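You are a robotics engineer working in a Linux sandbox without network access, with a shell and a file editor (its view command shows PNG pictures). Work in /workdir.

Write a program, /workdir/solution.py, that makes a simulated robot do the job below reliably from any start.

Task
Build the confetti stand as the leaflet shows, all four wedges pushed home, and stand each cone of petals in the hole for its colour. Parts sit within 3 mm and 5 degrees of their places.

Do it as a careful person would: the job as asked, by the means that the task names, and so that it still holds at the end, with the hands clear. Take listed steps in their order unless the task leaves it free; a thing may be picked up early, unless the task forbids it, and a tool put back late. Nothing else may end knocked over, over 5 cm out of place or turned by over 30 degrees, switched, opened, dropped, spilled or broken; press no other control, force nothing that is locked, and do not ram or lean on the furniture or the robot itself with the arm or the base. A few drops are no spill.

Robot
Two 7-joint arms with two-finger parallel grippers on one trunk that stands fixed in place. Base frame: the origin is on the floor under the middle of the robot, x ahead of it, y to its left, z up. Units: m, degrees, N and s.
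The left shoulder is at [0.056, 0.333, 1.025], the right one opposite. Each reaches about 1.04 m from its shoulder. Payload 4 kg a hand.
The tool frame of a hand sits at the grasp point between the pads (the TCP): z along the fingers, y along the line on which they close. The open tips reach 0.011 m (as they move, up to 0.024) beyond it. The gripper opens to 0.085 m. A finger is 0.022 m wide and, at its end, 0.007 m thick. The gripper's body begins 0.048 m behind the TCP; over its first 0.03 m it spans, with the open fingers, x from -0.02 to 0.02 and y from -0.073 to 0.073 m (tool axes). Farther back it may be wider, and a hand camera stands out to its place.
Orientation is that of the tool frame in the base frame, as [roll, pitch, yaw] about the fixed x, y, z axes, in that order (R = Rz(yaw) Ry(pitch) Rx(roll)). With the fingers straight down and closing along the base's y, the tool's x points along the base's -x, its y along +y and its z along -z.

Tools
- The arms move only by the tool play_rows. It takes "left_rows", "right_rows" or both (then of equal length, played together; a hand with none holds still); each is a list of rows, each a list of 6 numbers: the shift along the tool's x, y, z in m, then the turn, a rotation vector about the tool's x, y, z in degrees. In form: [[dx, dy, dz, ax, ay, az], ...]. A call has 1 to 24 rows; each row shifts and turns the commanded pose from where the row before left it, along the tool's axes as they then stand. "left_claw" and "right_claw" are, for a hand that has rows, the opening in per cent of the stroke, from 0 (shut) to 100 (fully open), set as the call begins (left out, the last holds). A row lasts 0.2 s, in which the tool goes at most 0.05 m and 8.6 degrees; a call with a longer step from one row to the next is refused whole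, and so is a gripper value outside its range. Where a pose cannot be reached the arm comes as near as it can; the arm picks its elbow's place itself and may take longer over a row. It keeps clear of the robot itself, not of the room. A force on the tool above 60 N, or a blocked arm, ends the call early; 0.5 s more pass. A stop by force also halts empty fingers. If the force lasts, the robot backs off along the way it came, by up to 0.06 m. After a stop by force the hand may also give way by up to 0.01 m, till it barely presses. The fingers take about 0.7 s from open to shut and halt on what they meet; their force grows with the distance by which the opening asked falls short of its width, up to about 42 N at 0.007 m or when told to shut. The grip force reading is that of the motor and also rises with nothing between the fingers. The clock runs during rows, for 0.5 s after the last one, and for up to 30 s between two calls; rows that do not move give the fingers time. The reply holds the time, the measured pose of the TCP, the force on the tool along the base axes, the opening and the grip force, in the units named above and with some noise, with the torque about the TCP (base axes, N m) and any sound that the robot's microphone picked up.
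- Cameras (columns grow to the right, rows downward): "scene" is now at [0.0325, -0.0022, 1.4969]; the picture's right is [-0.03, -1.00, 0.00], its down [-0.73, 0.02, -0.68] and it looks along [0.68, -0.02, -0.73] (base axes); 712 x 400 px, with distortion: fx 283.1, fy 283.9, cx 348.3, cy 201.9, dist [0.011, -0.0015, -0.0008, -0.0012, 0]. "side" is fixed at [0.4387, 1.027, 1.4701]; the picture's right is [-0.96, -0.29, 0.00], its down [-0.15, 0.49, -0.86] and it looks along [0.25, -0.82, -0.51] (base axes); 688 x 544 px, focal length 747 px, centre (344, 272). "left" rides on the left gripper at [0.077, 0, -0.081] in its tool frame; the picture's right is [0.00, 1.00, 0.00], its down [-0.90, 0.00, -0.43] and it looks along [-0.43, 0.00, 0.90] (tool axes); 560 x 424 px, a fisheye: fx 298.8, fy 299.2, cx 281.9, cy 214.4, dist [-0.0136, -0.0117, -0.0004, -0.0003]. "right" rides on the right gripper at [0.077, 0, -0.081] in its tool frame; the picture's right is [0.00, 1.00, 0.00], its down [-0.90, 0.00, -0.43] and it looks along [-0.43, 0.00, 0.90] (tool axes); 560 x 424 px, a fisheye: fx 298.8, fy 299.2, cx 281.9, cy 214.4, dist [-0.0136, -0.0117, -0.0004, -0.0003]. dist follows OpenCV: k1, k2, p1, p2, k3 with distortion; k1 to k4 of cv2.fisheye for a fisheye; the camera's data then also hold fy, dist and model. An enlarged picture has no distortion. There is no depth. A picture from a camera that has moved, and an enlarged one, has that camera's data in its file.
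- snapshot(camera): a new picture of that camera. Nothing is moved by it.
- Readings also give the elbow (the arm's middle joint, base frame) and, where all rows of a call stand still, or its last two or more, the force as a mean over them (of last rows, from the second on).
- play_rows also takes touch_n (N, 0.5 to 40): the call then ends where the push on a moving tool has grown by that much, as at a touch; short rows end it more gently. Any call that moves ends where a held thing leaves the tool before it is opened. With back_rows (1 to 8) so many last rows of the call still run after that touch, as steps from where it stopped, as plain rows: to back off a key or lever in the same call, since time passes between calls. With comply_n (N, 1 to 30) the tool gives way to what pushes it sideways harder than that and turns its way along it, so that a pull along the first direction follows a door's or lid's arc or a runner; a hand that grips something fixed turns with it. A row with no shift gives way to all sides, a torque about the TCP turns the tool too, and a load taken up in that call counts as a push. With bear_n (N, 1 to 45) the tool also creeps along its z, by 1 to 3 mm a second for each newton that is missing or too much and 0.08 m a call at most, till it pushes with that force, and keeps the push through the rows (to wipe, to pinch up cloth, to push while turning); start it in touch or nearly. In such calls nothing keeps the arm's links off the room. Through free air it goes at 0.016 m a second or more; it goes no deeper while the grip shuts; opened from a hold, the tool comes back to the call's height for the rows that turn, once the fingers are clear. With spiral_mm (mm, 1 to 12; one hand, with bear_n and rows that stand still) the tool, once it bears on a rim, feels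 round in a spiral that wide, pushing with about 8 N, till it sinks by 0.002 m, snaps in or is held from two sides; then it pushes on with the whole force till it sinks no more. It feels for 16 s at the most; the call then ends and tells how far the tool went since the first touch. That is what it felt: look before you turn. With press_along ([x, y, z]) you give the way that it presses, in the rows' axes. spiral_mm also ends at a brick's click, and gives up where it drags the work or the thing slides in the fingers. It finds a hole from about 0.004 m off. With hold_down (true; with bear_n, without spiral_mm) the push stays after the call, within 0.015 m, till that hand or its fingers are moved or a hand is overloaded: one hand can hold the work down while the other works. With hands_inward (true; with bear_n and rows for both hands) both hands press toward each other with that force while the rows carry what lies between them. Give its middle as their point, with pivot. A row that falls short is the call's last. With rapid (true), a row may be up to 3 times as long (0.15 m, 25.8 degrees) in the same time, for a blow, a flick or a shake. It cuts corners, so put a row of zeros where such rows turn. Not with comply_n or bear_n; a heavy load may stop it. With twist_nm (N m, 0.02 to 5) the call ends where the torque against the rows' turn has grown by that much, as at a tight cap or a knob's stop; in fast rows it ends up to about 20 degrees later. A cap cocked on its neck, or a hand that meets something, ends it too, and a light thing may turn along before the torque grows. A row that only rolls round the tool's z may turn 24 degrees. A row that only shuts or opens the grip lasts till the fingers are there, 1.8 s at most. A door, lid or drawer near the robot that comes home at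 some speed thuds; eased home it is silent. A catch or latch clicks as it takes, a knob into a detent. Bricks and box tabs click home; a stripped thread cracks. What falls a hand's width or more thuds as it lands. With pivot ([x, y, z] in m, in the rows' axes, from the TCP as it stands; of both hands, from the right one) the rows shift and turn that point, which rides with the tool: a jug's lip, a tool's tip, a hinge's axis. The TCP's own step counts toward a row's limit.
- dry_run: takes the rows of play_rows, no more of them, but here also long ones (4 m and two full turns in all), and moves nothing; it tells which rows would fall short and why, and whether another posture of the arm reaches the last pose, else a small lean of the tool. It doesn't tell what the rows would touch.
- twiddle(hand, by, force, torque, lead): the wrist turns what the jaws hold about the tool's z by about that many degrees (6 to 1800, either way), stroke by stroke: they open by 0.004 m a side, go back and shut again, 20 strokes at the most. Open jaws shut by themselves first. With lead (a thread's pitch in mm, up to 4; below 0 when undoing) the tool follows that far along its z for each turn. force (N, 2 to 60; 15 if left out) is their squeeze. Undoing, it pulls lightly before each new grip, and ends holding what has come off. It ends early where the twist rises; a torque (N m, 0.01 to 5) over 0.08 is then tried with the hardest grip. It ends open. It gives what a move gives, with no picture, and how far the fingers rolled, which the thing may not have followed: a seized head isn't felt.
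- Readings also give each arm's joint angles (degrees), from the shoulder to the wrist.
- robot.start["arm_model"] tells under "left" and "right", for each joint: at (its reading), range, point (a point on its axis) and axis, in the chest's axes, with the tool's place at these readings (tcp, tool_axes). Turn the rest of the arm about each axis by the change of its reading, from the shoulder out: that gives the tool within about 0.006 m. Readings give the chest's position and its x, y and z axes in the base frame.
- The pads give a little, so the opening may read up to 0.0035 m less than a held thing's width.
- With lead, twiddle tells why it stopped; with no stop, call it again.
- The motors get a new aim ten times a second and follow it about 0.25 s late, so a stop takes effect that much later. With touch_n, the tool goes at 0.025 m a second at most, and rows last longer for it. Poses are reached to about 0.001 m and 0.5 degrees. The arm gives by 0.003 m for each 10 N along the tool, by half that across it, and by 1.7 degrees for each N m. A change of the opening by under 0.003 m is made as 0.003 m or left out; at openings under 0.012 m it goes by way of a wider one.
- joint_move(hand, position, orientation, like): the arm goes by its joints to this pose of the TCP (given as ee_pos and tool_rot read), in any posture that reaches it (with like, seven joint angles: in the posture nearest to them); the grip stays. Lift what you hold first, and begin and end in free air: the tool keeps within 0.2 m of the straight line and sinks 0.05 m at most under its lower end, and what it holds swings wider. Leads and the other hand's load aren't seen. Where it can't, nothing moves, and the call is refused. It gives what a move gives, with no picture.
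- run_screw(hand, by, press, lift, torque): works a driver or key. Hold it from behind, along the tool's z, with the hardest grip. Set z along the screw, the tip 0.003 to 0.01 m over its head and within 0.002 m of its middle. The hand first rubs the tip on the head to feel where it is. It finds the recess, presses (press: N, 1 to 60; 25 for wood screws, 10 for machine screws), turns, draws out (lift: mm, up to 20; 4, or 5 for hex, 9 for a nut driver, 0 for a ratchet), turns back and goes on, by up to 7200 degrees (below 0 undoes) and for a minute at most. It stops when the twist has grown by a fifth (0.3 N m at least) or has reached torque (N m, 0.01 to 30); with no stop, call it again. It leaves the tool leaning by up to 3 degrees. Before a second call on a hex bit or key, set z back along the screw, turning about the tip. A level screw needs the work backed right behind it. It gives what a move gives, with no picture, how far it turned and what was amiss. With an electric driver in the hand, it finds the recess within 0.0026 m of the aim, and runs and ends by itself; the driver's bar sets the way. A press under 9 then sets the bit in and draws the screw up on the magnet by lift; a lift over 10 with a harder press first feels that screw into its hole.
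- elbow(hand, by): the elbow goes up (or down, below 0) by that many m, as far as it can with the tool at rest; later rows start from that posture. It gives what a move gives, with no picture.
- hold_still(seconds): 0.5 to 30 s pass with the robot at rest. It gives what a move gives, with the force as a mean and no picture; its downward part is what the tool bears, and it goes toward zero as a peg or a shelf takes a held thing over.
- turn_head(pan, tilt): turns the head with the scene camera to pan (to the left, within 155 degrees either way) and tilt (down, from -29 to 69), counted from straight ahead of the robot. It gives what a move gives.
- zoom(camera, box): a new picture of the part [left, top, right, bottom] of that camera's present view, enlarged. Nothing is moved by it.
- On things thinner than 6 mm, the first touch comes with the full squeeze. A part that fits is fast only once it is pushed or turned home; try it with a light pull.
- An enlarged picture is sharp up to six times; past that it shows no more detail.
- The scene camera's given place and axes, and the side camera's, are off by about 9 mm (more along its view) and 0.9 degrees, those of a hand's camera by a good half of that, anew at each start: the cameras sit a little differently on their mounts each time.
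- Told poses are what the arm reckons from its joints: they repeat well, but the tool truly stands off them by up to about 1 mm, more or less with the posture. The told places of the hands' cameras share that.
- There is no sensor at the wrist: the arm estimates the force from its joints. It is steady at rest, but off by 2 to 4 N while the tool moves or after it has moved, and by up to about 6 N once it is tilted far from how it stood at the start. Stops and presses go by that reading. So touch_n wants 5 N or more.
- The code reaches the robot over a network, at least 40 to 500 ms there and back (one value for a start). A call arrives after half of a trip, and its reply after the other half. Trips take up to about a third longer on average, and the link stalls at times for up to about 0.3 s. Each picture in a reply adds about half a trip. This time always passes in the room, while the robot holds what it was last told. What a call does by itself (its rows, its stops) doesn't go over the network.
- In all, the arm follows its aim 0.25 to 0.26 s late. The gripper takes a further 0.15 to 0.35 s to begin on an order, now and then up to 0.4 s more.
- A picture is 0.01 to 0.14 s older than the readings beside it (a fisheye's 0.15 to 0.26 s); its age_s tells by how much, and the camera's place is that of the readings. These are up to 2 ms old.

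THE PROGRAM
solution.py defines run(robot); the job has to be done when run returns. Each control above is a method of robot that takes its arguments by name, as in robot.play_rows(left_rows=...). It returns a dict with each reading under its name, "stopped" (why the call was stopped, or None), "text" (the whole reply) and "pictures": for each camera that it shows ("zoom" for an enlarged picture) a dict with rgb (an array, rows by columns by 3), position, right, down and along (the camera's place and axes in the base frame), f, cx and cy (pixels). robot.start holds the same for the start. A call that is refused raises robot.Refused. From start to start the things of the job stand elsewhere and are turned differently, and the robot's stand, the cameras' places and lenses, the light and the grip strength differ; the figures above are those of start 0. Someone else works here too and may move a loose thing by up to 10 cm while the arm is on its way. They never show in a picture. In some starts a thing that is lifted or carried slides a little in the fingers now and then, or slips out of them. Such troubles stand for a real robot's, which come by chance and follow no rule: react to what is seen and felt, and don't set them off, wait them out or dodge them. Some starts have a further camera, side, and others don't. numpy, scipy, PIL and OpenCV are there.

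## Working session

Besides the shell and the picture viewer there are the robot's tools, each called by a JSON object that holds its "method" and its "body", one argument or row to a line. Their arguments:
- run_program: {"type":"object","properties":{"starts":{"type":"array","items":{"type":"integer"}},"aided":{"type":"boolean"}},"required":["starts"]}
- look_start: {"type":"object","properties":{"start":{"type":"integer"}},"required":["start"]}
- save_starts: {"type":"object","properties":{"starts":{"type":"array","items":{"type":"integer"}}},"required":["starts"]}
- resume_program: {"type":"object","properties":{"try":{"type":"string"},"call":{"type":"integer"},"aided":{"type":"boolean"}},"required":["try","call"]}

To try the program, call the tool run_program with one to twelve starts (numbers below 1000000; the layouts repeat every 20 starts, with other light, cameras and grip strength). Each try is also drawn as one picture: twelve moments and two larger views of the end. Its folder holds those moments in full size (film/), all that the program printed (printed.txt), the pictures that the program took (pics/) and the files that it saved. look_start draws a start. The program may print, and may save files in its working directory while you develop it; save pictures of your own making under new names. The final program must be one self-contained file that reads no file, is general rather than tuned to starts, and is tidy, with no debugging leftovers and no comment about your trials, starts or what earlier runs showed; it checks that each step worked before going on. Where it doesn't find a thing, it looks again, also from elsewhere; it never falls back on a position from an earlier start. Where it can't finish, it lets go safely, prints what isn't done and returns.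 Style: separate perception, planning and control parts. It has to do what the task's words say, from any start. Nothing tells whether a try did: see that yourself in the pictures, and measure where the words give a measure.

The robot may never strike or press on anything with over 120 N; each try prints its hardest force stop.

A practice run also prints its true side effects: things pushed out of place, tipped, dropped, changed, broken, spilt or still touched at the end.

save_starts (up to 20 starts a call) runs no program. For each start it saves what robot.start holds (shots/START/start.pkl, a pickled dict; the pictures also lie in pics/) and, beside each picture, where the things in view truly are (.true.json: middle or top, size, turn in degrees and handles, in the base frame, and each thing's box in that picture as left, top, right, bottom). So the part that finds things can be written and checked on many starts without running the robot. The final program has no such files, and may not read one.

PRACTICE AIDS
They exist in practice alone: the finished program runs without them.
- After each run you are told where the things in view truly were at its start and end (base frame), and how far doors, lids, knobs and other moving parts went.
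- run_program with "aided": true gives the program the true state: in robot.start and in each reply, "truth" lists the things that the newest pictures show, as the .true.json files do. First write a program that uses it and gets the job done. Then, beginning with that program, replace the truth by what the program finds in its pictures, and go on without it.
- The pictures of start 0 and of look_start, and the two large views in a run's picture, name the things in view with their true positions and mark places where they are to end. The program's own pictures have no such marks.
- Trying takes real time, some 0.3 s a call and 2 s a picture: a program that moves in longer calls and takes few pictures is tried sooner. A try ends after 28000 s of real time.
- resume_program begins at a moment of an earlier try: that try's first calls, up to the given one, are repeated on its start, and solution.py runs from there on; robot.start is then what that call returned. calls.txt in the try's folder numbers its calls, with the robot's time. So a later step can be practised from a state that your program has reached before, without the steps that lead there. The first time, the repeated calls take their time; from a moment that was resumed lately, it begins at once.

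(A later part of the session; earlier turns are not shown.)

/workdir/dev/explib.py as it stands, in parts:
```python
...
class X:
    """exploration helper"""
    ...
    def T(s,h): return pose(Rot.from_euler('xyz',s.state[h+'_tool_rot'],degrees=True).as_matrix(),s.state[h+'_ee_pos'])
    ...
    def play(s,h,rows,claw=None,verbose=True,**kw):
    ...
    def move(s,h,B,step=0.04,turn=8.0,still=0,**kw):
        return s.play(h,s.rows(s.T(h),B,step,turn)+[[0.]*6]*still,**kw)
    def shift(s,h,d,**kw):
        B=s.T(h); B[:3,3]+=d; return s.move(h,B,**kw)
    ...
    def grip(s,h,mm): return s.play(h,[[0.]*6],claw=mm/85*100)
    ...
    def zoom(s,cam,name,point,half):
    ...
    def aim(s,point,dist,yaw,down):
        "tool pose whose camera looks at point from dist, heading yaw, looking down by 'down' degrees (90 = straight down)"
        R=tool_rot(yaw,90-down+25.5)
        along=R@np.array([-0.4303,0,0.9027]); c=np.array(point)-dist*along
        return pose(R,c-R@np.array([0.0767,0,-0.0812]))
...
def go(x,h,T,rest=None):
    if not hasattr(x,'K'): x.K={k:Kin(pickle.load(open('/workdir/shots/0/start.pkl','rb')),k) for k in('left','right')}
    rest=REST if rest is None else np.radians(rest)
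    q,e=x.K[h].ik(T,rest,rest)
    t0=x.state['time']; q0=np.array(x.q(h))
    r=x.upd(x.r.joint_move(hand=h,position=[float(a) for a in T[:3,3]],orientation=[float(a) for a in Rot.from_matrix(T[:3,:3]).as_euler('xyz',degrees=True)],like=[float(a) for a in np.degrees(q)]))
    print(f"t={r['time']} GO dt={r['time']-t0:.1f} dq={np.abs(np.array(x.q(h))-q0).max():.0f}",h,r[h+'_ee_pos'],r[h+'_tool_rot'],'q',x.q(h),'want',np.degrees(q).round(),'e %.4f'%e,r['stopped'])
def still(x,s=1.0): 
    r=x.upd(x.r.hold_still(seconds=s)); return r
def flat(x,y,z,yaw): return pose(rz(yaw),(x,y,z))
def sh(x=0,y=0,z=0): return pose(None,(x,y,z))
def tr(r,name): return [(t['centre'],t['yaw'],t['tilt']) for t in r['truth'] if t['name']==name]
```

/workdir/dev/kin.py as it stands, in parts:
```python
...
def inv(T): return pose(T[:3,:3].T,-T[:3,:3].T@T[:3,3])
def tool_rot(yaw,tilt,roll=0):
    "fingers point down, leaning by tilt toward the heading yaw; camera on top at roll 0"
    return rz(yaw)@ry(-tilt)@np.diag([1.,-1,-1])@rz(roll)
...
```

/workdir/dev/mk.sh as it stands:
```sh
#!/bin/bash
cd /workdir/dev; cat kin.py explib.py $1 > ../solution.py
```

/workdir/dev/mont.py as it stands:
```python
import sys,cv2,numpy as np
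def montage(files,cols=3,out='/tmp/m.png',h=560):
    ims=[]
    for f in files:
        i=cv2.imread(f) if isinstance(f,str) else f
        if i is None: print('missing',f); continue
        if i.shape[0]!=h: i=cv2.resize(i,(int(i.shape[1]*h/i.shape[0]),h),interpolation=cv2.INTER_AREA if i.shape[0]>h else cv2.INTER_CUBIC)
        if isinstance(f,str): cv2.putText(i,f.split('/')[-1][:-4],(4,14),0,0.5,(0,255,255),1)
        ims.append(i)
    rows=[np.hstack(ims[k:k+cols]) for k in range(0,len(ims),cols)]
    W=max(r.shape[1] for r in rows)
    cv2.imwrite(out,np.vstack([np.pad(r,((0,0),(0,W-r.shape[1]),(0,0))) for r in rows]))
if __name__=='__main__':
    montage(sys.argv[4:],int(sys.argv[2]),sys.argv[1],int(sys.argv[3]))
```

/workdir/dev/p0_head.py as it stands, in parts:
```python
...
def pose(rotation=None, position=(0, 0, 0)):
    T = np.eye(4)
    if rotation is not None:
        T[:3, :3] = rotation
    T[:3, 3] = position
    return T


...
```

View /tmp/a.png

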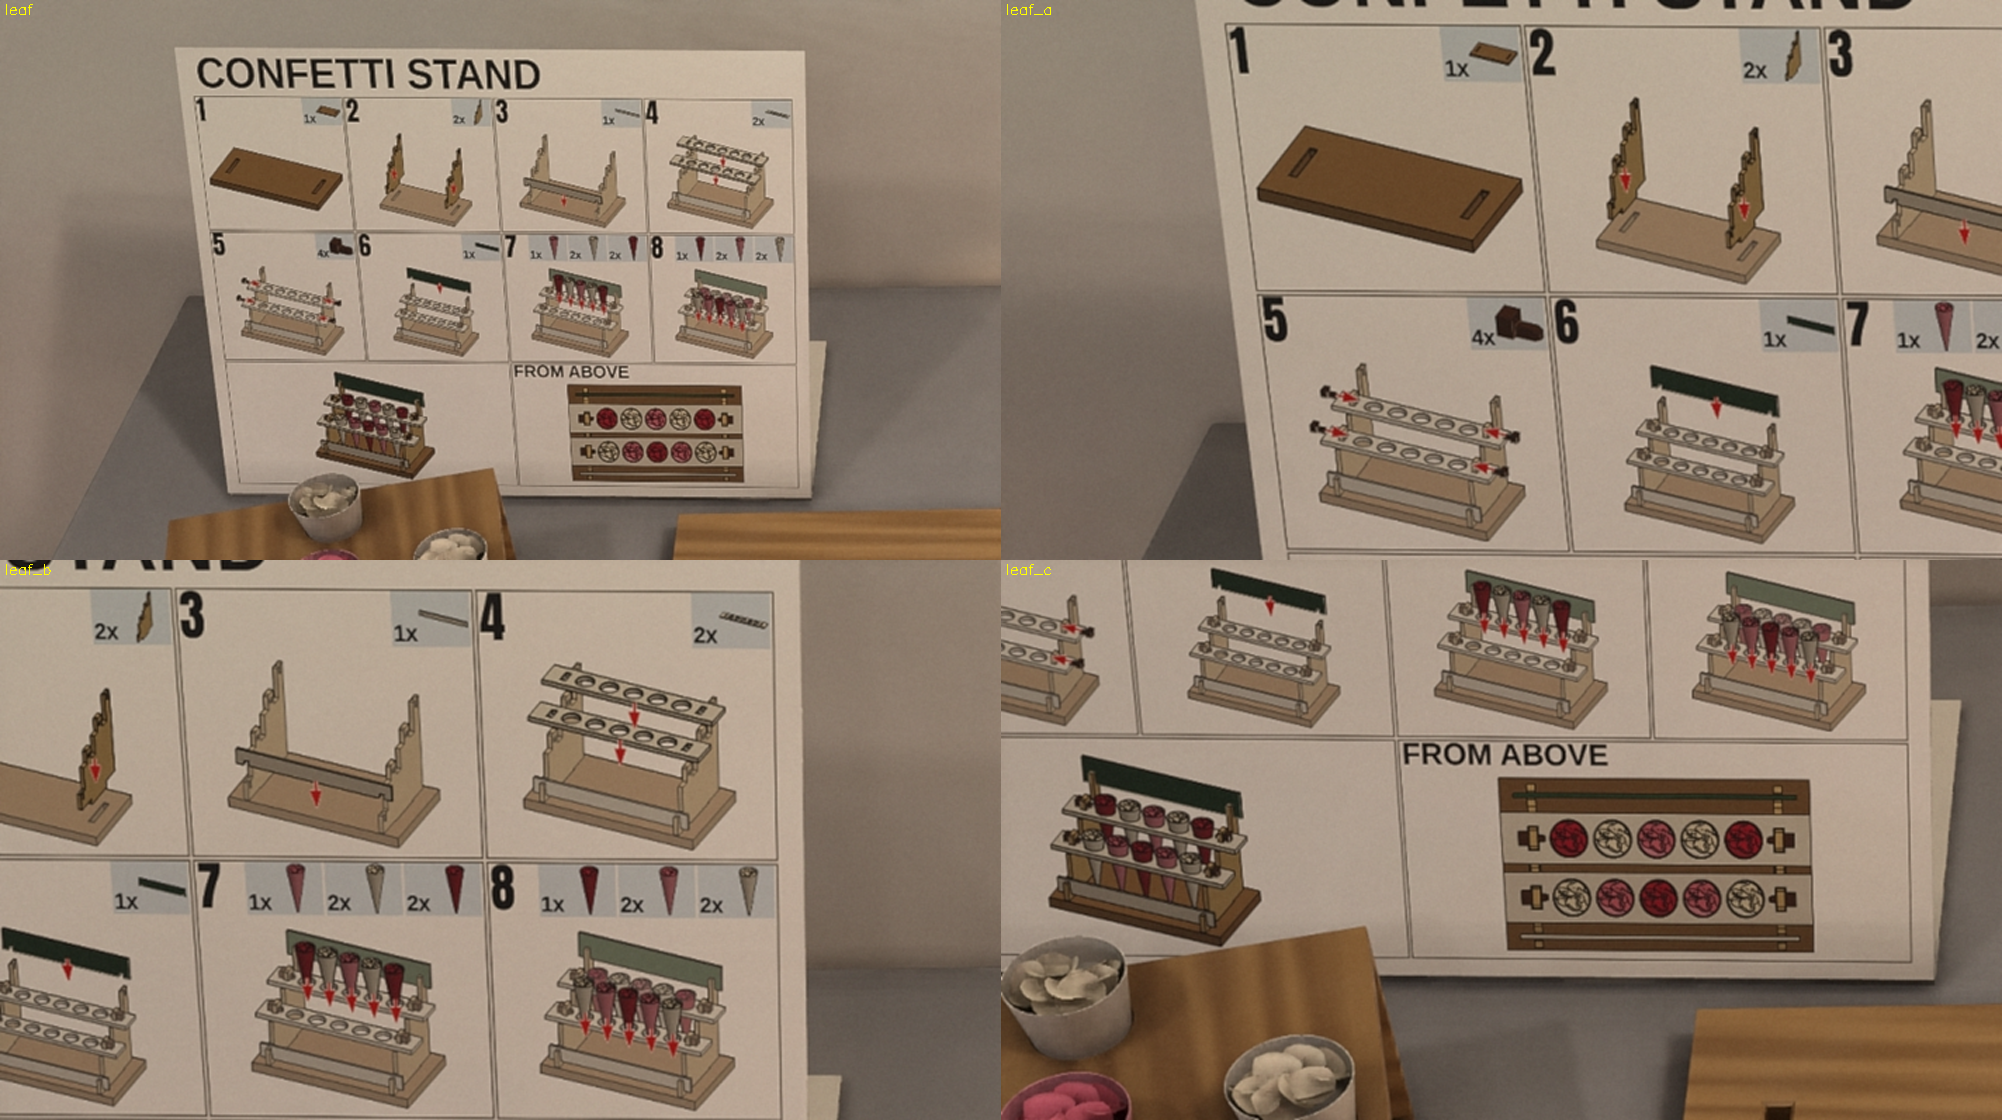

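View /tmp/b.png

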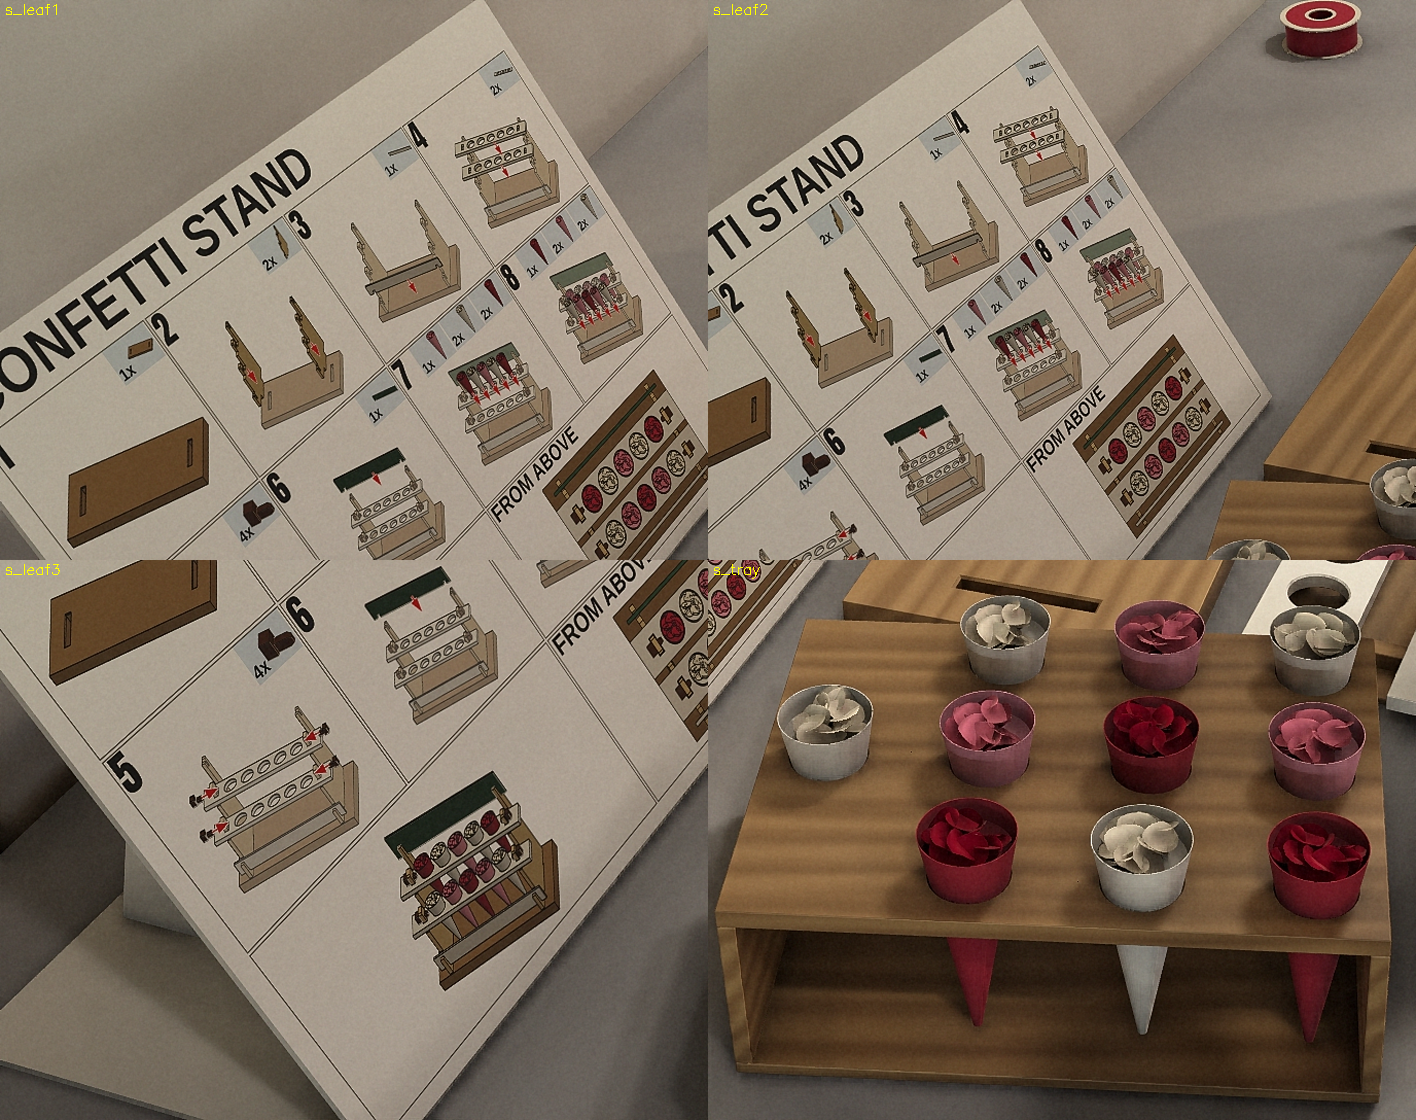

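```bash
cd /workdir/dev; cat > e3.py <<'E'
def go2(x,h,T):
    try: go(x,h,T); return True
    except x.r.Refused as e: print('REFUSED',e); return False
def run(robot):
    x=X(robot); x.cam=pickle.load(open('/workdir/shots/0/start.pkl','rb'))['pictures']
    G=pose(tool_rot(0,50),[0.005,0,0.115])
    H=flat(0.62,-0.15,1.0,0); x.move('right',H@G,step=0.025)
    for i,(yaw,down,d) in enumerate([(-90,12,0.28),(-62,30,0.28)]):
        if not go2(x,'left',x.aim((H@[0,0,0.07,1])[:3],d,yaw,down)): continue
        still(x,1.5)
        x.zoom('left',f'held{i}',(H@[0,0,0.08,1])[:3],0.12)
        for n,p in dict(t0=[-0.04,0,0],t1=[0.04,0,0],front=[-0.07,0,0.03],post=[0.065,0,0.16],up=[0.035,0,0.14]).items(): x.zoom('left',f'held{i}_'+n,(H@[*p,1])[:3],0.035)
    x.move('right',flat(0.68,-0.15,0.88,0)@G,step=0.025)
    go2(x,'left',x.aim([0.778,-0.154,0.8],0.28,-70,45))
    P=flat(0.778,-0.0193,0.762,0.25)@sh(y=-0.135)
    x.move('right',P@sh(z=0.06)@G,step=0.025); x.move('right',P@sh(z=0.016)@G,step=0.01); still(x,1.5); x.move('right',P@sh(z=0.016)@G); still(x)
    x.zoom('left','ins0',(P@[0,0,0.01,1])[:3],0.06); x.zoom('right','ins0r',(P@[0,0,0.05,1])[:3],0.1)
    r=x.move('right',P@sh(z=-0.003)@G,step=0.001,touch_n=8); print(r['text']); still(x)
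    x.zoom('left','ins1',(P@[0,0,0.01,1])[:3],0.06)
    print('depth',(inv(P)@x.T('right')@inv(G)).round(4),tr(x.state,'stand side'))
    r=x.play('right',[[0.]*6]*5,bear_n=15,press_along=[float(a) for a in x.T('right')[:3,:3].T@[0,0,-1]]); print(r['text'])
    print('depth',(inv(P)@x.T('right')@inv(G)).round(4),tr(x.state,'stand side'))
    x.grip('right',35); x.move('right',x.T('right')@sh(z=-0.08),step=0.02); still(x)
    x.zoom('left','ins2',(P@[0,0,0.08,1])[:3],0.12); print(tr(x.state,'stand side'))
    # rail and sign
    x.shift('left',[0,0.1,0.1]); x.shift('right',[0,0,0.1])
    go2(x,'left',pose(tool_rot(0,20),[0.55,0.35,1.1]))
    for name,S,top in(('rail',flat(0.702,-0.416,0.746,-9),0.030),('sign',flat(0.694,-0.466,0.746,-9),0.052)):
        G=pose(tool_rot(0,25),[-0.01,0,0.042 if name=='rail' else 0.05])
        x.grip('right',25)
        go2(x,'right',sh(z=0.25)@S@G); x.move('right',sh(z=0.08)@S@G); still(x)
        x.zoom('right',name+'_pre',S[:3,3],0.17)
        x.move('right',S@G,step=0.01); x.grip('right',0)
        x.shift('right',[0,0,0.03],step=0.005); x.shift('right',[0,0,0.23],step=0.025); still(x)
        x.zoom('right',name+'_held',(x.T('right')@inv(G))[:3,3],0.15)
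        H=flat(0.6,-0.15,1.02,0); x.move('right',H@G,step=0.025)
        go2(x,'left',x.aim((H@[0,0,0.02,1])[:3],0.3,-90,15)); still(x,1.5)
        x.zoom('left',name,(H@[0,0,0.02,1])[:3],0.17)
        for s in(-1,1): x.zoom('left',name+f'_end{s}',(H@[s*0.135,0,0.02,1])[:3],0.035)
        x.move('right',sh(z=0.27)@S@G,step=0.025); x.move('right',sh(z=0.02)@S@G,step=0.025); still(x); x.move('right',sh(z=0.0)@S@G,step=0.002,touch_n=6)
        x.grip('right',25); x.shift('right',[0,0,0.25])
E
./mk.sh e3.py
```

```text
(no output)
```

{"method": "resume_program", "body": {
  "try": "005_start0",
  "call": 60,
  "aided": true
}}

```text
start 0: the program ran to its end; ended at 200 s after 76 calls; force stops 0; side effects: none; picture: runs/006_start0/film.png
truly, at the start (base frame, m): stand base middle [0.778, -0.018, 0.751], turned -90.0 degrees; stand side middle [0.74, -0.25, 0.845], turned -94.0 degrees; stand side middle [0.735, -0.309, 0.845], turned -94.0 degrees; front rail middle [0.702, -0.416, 0.761], turned -9.0 degrees; sign board middle [0.694, -0.466, 0.772], turned -9.0 degrees; cone shelf middle [0.532, -0.019, 0.758], turned -94.0 degrees; locking wedge middle [0.536, -0.241, 0.747], turned 102.0 degrees; locking wedge middle [0.52, -0.298, 0.747], turned -76.0 degrees; cone shelf middle [0.618, -0.025, 0.758], turned -94.0 degrees; locking wedge middle [0.58, -0.251, 0.747], turned 92.0 degrees; locking wedge middle [0.564, -0.299, 0.747], turned -114.0 degrees; confetti cone middle [0.63, 0.387, 0.802], turned -77.0 degrees; confetti cone middle [0.717, 0.334, 0.802], turned -27.0 degrees; confetti cone middle [0.56, 0.37, 0.802], turned 23.0 degrees; confetti cone middle [0.663, 0.247, 0.802], turned 73.0 degrees; confetti cone middle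 [0.787, 0.35, 0.802], turned 123.0 degrees
truly, at the end (base frame, m): stand base middle [0.778, -0.018, 0.751], turned -90.0 degrees; stand side middle [0.777, -0.154, 0.848], turned -90.0 degrees; stand side middle [0.735, -0.31, 0.845], turned -94.0 degrees; front rail middle [0.702, -0.417, 0.761], turned -9.0 degrees; sign board middle [0.694, -0.466, 0.772], turned -9.0 degrees; cone shelf middle [0.532, -0.019, 0.758], turned -94.0 degrees; locking wedge middle [0.536, -0.241, 0.747], turned 102.0 degrees; locking wedge middle [0.52, -0.298, 0.747], turned -76.0 degrees; cone shelf middle [0.618, -0.025, 0.758], turned -94.0 degrees; locking wedge middle [0.58, -0.251, 0.747], turned 92.0 degrees; locking wedge middle [0.564, -0.299, 0.747], turned -114.0 degrees; confetti cone middle [0.63, 0.387, 0.802], turned -77.0 degrees; confetti cone middle [0.717, 0.334, 0.802], turned -27.0 degrees; confetti cone middle [0.56, 0.37, 0.802], turned 23.0 degrees; confetti cone middle [0.663, 0.247, 0.802], turned 73.0 degrees; confetti cone middle [0.787, 0.35, 0.802], turned 123.0 degrees
t [0.6915, -0.4149, 1.0378] [179.6, -25.0, -8.8] q [-5.2, 28.5, 3.4, 75.5, -0.9, 51.0, -0.7] F [-1.1, -0.9, 1.4] gap 0.0248 0.0 None []
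t=167.3 GO dt=1.1 dq=7 right [0.6838, -0.4643, 1.0462] [-179.9, -24.9, -9.0] q [-11.9, 28.5, 2.1, 74.0, -3.7, 52.7, 6.1] want [-12.  29.   2.  74.  -3.  53.   6.] e 0.0000 None
t=169.0 right [0.6845, -0.4653, 0.8758] [180.0, -25.0, -9.0] q [-12.8, 38.7, 0.6, 90.0, -4.8, 26.4, 8.0] F [-0.7, -2.2, -0.1] gap 0.0248 0.1 None []
t=172.9 right [0.6849, -0.4644, 0.7959] [-180.0, -24.9, -9.0] q [-13.3, 46.3, -0.4, 93.1, -5.1, 15.7, 8.7] F [0.1, -0.8, -0.5] gap 0.0248 0.2 None []
t=174.3 right [0.6849, -0.4643, 0.796] [-180.0, -24.9, -9.0] q [-13.3, 46.3, -0.4, 93.1, -5.1, 15.7, 8.7] F [0.1, -0.9, -0.4] gap 0.0048 39.2 None []
t=176.3 right [0.6846, -0.4639, 0.8263] [-180.0, -24.9, -9.0] q [-13.0, 43.2, 0.0, 92.3, -5.0, 19.7, 8.4] F [0.8, -0.9, -0.5] gap 0.0048 39.2 None []
t=178.9 right [0.683, -0.4637, 1.0569] [-180.0, -25.1, -9.0] q [-11.8, 27.9, 2.1, 73.0, -3.5, 54.1, 5.8] F [0.9, -0.1, -0.5] gap 0.0048 38.9 None []
t=184.0 right [0.5907, -0.15, 1.069] [179.9, -24.8, -0.1] q [24.2, 18.6, 0.1, 84.9, 12.3, 54.3, -29.5] F [0.4, -0.2, -0.3] gap 0.0048 39.4 None []
REFUSED it found no way there; nothing moved
zoom refused sign [np.float64(560.3308894234276), np.float64(102.75512284779404), 560, np.float64(295.8697445905673)] 560.3308894234276 is not a number from 0 to 560
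zoom refused sign_end-1 [np.float64(623.9805244485816), np.float64(277.7843244324206), 560, np.float64(316.3993764398076)] 623.9805244485816 is not a number from 0 to 560
zoom refused sign_end1 [np.float64(631.3534778410678), np.float64(81.2978541198805), 560, np.float64(119.7057068976375)] 631.3534778410678 is not a number from 0 to 560
t=189.8 right [0.6836, -0.4641, 1.0677] [180.0, -25.4, -9.1] q [-11.6, 27.6, 2.5, 71.6, -3.7, 55.6, 5.9] F [0.9, -0.4, 0.9] gap 0.0048 38.9 None []
t=192.6 right [0.6828, -0.4645, 0.8153] [179.9, -25.0, -9.1] q [-13.1, 44.1, 0.0, 93.1, -5.3, 17.8, 8.7] F [-1.0, -0.4, 0.1] gap 0.0048 39.7 None []
t=196.8 right [0.6842, -0.4648, 0.7962] [179.9, -25.0, -9.0] q [-13.2, 46.3, -0.3, 93.2, -5.3, 15.6, 8.9] F [0.5, 0.0, -0.3] gap 0.0048 39.2 None []
t=197.9 right [0.6842, -0.4648, 0.7962] [179.9, -25.0, -9.1] q [-13.2, 46.3, -0.3, 93.2, -5.3, 15.6, 8.9] F [0.5, 0.0, 0.3] gap 0.0248 0.0 None []
t=199.9 right [0.6853, -0.4651, 1.0464] [179.9, -24.9, -9.0] q [-11.7, 28.7, 2.3, 73.5, -3.6, 53.0, 6.0] F [0.1, -1.6, -0.6] gap 0.0248 0.1 None []
```

```bash
cd /workdir/dev; cut -c1-230 ../runs/006_start0/printed.txt | head -90; ls ../runs/006_start0/x*png
```

```text
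t=88.0 right [0.6256, -0.1501, 1.1155] [-179.5, -50.1, -0.3] q [81.2, 20.3, 70.9, 103.1, -10.9, 21.4, -11.9] F [0.3, 1.8, 0.2] gap 0.0092 41.9 None []
REFUSED it found no way there; nothing moved
t=93.4 GO dt=5.4 dq=89 left [0.5418, -0.0024, 1.1273] [-179.7, -85.5, -62.4] q [-36.7, 47.1, -72.9, 121.1, 44.6, -28.3, 9.7] want [-37.  47. -73. 121.  44. -28.  10.] e 0.0000 None
t=98.3 right [0.685, -0.1503, 0.9938] [-179.8, -49.9, -0.3] q [53.2, 31.0, 41.4, 105.3, -20.0, 3.3, -5.6] F [-0.1, 1.7, -0.7] gap 0.0088 41.6 None []
t=102.0 GO dt=3.7 dq=57 left [0.7271, -0.0163, 0.8981] [179.4, -70.4, -69.3] q [-23.2, 86.1, -77.0, 77.3, 20.9, 18.1, 66.8] want [-23.  86. -77.  77.  21.  18.  67.] e 0.0000 None
t=103.6 right [0.7837, -0.1535, 0.9371] [-180.0, -49.8, 0.3] q [36.2, 43.3, 27.7, 89.7, -19.8, 3.1, -4.0] F [1.6, 0.7, -0.4] gap 0.0088 41.8 None []
t=105.2 right [0.7833, -0.1551, 0.8926] [179.1, -50.1, 0.8] q [34.8, 47.3, 25.1, 91.7, -19.9, -3.4, -4.3] F [-0.6, 0.2, -0.8] gap 0.0088 42.5 None []
t=108.0 right [0.7835, -0.1547, 0.8923] [-179.6, -50.1, -0.1] q [33.8, 47.0, 23.7, 91.8, -19.7, -3.8, -4.4] F [-0.3, 0.7, -0.7] gap 0.0088 41.7 None []
t=113.0 right [0.7823, -0.1544, 0.8857] [-179.6, -49.7, -0.1] q [33.5, 47.5, 23.2, 91.9, -19.6, -4.1, -4.4] F [-0.6, 0.2, 1.1] gap 0.0088 41.6 stopped in row 13 (right hand): the force on the tool changed by as much as was asked; 
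time: 113.0
left_ee_pos: [0.728, -0.0158, 0.8987]
left_tool_rot: [179.5, -70.4, -69.4]
left_ft_force: [-1.2, -2.8, -2.0]
left_wrist_torque: [-0.29, 0.23, 0.73]
left_finger_gap: 0.0852
left_gripper_force: 0.1
left_joint angles: [-23.2, 86.1, -77.0, 77.1, 20.9, 18.2, 66.8]
left_elbow: [0.4409, 0.5049, 1.06]
right_ee_pos: [0.7823, -0.1544, 0.8857]
right_tool_rot: [-179.6, -49.7, -0.1]
right_ft_force: [-0.6, 0.2, 1.1]
right_wrist_torque: [0.08, 0.75, -0.02]
right_finger_gap: 0.0088
right_gripper_force: 41.6
right_joint angles: [33.5, 47.5, 23.2, 91.9, -19.6, -4.1, -4.4]
right_elbow: [0.3229, -0.163, 1.307]
right joints allow a turn about the tool's z of: [250.0, -360.0]
chest position: [-0.0004, 0.0001, 1.0249]
chest axes: [[1.0, 0.0, 0.0], [0.0, 1.0, 0.0], [0.0, 0.0, 1.0]]
head pan, tilt: [-1.5, 46.8]
stopped in row 13 (right hand): the force on the tool changed by as much as was asked; the commanded pose now lies on the row's line, as far along as the tool got
depth [[ 1.00e+00 -6.00e-04 -1.80e-03 -3.00e-04]
 [ 6.00e-04  1.00e+00 -5.60e-03  4.00e-04]
 [ 1.80e-03  5.60e-03  1.00e+00  1.04e-02]
 [ 0.00e+00  0.00e+00  0.00e+00  1.00e+00]] [([0.779, -0.154, 0.86], -90.0, 0), ([0.735, -0.31, 0.845], -94.0, 0)]
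t=116.3 right [0.7826, -0.1543, 0.8753] [-179.4, -50.3, -0.1] q [32.9, 48.5, 22.2, 92.5, -19.5, -6.5, -4.6] F [-2.4, 1.2, 2.3] gap 0.0088 41.5 None []
time: 116.3
left_ee_pos: [0.7279, -0.0157, 0.8987]
left_tool_rot: [179.6, -70.4, -69.4]
left_ft_force: [-1.6, -2.2, -1.2]
left_mean force: [-1.4, -2.45, -1.58]
left_wrist_torque: [-0.23, 0.23, 0.76]
left_finger_gap: 0.0852
left_gripper_force: 0.0
left_joint angles: [-23.2, 86.1, -77.0, 77.2, 20.9, 18.2, 66.8]
left_elbow: [0.4409, 0.5049, 1.06]
right_ee_pos: [0.7826, -0.1543, 0.8753]
right_tool_rot: [-179.4, -50.3, -0.1]
right_ft_force: [-2.4, 1.2, 2.3]
right_mean force: [-2.54, 0.7, 4.79]
right_wrist_torque: [0.18, 0.05, -0.16]
right_finger_gap: 0.0088
right_gripper_force: 41.5
right_joint angles: [32.9, 48.5, 22.2, 92.5, -19.5, -6.5, -4.6]
right_elbow: [0.3291, -0.1631, 1.3021]
right joints allow a turn about the tool's z of: [340.0, -360.0]
chest position: [-0.0005, 0.0001, 1.0249]
chest axes: [[1.0, 0.0, 0.0001], [0.0, 1.0, 0.0], [-0.0001, 0.0, 1.0]]
head pan, tilt: [-1.5, 46.8]
depth [[ 1.0e+00 -1.9e-03 -5.2e-03 -4.0e-04]
 [ 1.9e-03  1.0e+00 -6.7e-03  7.0e-04]
 [ 5.3e-03  6.7e-03  1.0e+00 -1.7e-03]
 [ 0.0e+00  0.0e+00  0.0e+00  1.0e+00]] [([0.778, -0.154, 0.849], -90.0, 1), ([0.735, -0.31, 0.845], -94.0, 0)]
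t=118.2 right [0.7826, -0.1542, 0.8752] [-179.5, -50.3, -0.1] q [33.1, 48.5, 22.3, 92.5, -19.6, -6.5, -4.6] F [-1.4, 1.4, 0.3] gap 0.0356 0.1 None []
t=119.8 right [0.7219, -0.1551, 0.9252] [179.9, -49.9, 0.4] q [40.6, 38.9, 28.1, 102.8, -20.6, -5.4, -4.0] F [0.3, 0.7, 1.3] gap 0.0356 0.1 None []
[([0.777, -0.154, 0.848], -90.0, 0), ([0.735, -0.31, 0.845], -94.0, 0)]
t=122.9 left [0.7274, 0.0841, 0.9986] [179.5, -70.3, -69.4] q [-33.9, 77.6, -82.3, 76.9, 17.3, 31.5, 64.7] F [-0.1, -2.4, -2.3] gap 0.0852 0.1 None []
t=124.1 right [0.7216, -0.1552, 1.0253] [179.9, -49.8, 0.4] q [48.4, 31.4, 40.1, 96.4, -19.2, 10.8, -3.9] F [-0.7, 0.3, 1.0] gap 0.0356 0.0 None []
t=128.9 GO dt=4.8 dq=81 left [0.5503, 0.35, 1.1001] [179.8, -20.2, 0.3] q [-4.6, 10.1, -1.6, 88.7, -1.0, 61.0, 3.2] want [-3. 10.  0. 89. -1. 61.  4.] e 0.0000 None
t=130.1 right [0.7217, -0.1554, 1.0254] [179.9, -49.9, 0.4] q [48.6, 31.4, 40.2, 96.5, -19.2, 10.6, -4.0] F [0.5, 0.4, 0.5] gap 0.0244 0.0 None []
t=133.3 GO dt=3.2 dq=55 right [0.6919, -0.4153, 1.0382] [-180.0, -25.1, -9.1] q [-6.0, 28.5, 2.5, 75.4, -0.9, 51.0, -0.8] want [-6. 29.  3. 75. -1. 51. -1.] e 0.0000 None
t=135.0 right [0.6915, -0.4136, 0.8676] [-180.0, -25.1, -9.1] q [-6.1, 39.1, 2.0, 91.1, -1.4, 24.7, -0.7] F [-0.4, -0.8, 0.6] gap 0.0248 0.0 None []
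t=139.0 right [0.6923, -0.4143, 0.788] [180.0, -24.9, -8.6] q [-6.8, 47.0, 1.1, 93.6, -1.4, 14.5, 0.1] F [-0.6, -0.5, 1.0] gap 0.0244 0.0 None []
t=140.3 right [0.6922, -0.4145, 0.7881] [180.0, -24.9, -8.7] q [-6.8, 47.0, 1.2, 93.6, -1.4, 14.5, 0.0] F [-0.5, -0.5, 1.0] gap 0.0048 39.6 None []
t=142.3 right [0.6924, -0.4145, 0.8185] [180.0, -24.9, -8.6] q [-6.7, 43.9, 1.3, 92.8, -1.3, 18.3, 0.1] F [0.0, -0.5, -0.4] gap 0.0048 39.2 None []
t=144.9 right [0.692, -0.4147, 1.0482] [180.0, -24.9, -8.6] q [-6.3, 28.3, 2.1, 73.8, -0.9, 53.0, -0.3] F [-1.1, -0.4, -0.6] gap 0.0048 38.7 None []
t=149.6 right [0.5911, -0.15, 1.0622] [179.9, -25.0, -0.3] q [24.7, 18.8, 0.7, 86.0, 12.4, 52.9, -30.0] F [-0.1, -0.7, -0.2] gap 0.0048 39.4 None []
REFUSED it found no way there; nothing moved
zoom refused rail [np.float64(560.3308894234276), np.float64(102.75512284779404), 560, np.float64(295.8697445905673)] 560.3308894234276 is not a number from 0 to 560
zoom refused rail_end-1 [np.float64(623.9805244485816), np.float64(277.7843244324206), 560, np.float64(316.3993764398076)] 623.9805244485816 is not a number from 0 to 560
zoom refused rail_end1 [np.float64(631.3534778410678), np.float64(81.2978541198805), 560, np.float64(119.7057068976375)] 631.3534778410678 is not a number from 0 to 560
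t=155.1 right [0.6929, -0.4133, 1.0583] [-179.8, -24.9, -9.0] q [-5.9, 28.1, 2.5, 72.3, -1.1, 54.7, -0.7] F [-0.3, -0.3, 0.6] gap 0.0048 39.6 None []
t=157.9 right [0.6918, -0.4154, 0.8087] [-179.9, -25.1, -9.0] q [-6.6, 44.8, 1.5, 93.3, -1.8, 16.8, 0.1] F [-1.0, -0.2, -0.6] gap 0.0048 38.7 None []
t=162.2 right [0.692, -0.415, 0.788] [179.6, -25.0, -8.8] q [-5.9, 47.0, 2.2, 93.8, -1.7, 14.3, -0.3] F [-0.4, -1.1, 1.7] gap 0.0048 38.7 None []
t=163.4 right [0.6918, -0.4149, 0.788] [179.6, -25.0, -8.8] q [-5.9, 46.9, 2.2, 93.8, -1.7, 14.3, -0.3] F [-0.6, -1.2, 0.6] gap 0.0248 0.1 None []
t=165.4 right [0.6912, -0.4149, 1.038] [179.5, -24.9, -8.8] q [-5.2, 28.5, 3.4, 75.4, -0.9, 51.2, -0.7] F [-0.8, -1.0, 0.8] gap 0.0248 0.1 None []
t=166.2 right [0.6915, -0.4149, 1.0378] [179.6, -25.0, -8.8] q [-5.2, 28.5, 3.4, 75.5, -0.9, 51.0, -0.7] F [-1.1, -0.9, 1.4] gap 0.0248 0.0 None []
t=167.3 GO dt=1.1 dq=7 right [0.6838, -0.4643, 1.0462] [-179.9, -24.9, -9.0] q [-11.9, 28.5, 2.1, 74.0, -3.7, 52.7, 6.1] want [-12.  29.   2.  74.  -3.  53.   6.] e 0.0000 None
t=169.0 right [0.6845, -0.4653, 0.8758] [180.0, -25.0, -9.0] q [-12.8, 38.7, 0.6, 90.0, -4.8, 26.4, 8.0] F [-0.7, -2.2, -0.1] gap 0.0248 0.1 None []
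t=172.9 right [0.6849, -0.4644, 0.7959] [-180.0, -24.9, -9.0] q [-13.3, 46.3, -0.4, 93.1, -5.1, 15.7, 8.7] F [0.1, -0.8, -0.5] gap 0.0248 0.2 None []
../runs/006_start0/x_held1.png
../runs/006_start0/x_held1_front.png
../runs/006_start0/x_held1_post.png
../runs/006_start0/x_held1_t0.png
../runs/006_start0/x_held1_t1.png
../runs/006_start0/x_held1_up.png
../runs/006_start0/x_ins0.png
../runs/006_start0/x_ins0r.png
../runs/006_start0/x_ins1.png
../runs/006_start0/x_ins2.png
../runs/006_start0/x_rail_held.png
../runs/006_start0/x_rail_pre.png
../runs/006_start0/x_sign_held.png
../runs/006_start0/x_sign_pre.png
```

```bash
cd /workdir/dev; R=../runs/006_start0; python3 mont.py /tmp/a.png 4 480 $R/x_held1.png $R/x_held1_t0.png $R/x_held1_t1.png $R/x_held1_front.png $R/x_ins0.png $R/x_ins1.png $R/x_ins0r.png $R/x_ins2.png $R/x_rail_pre.png $R/x_rail_held.png $R/x_held1_post.png $R/x_held1_up.png
```

```text
(no output)
```

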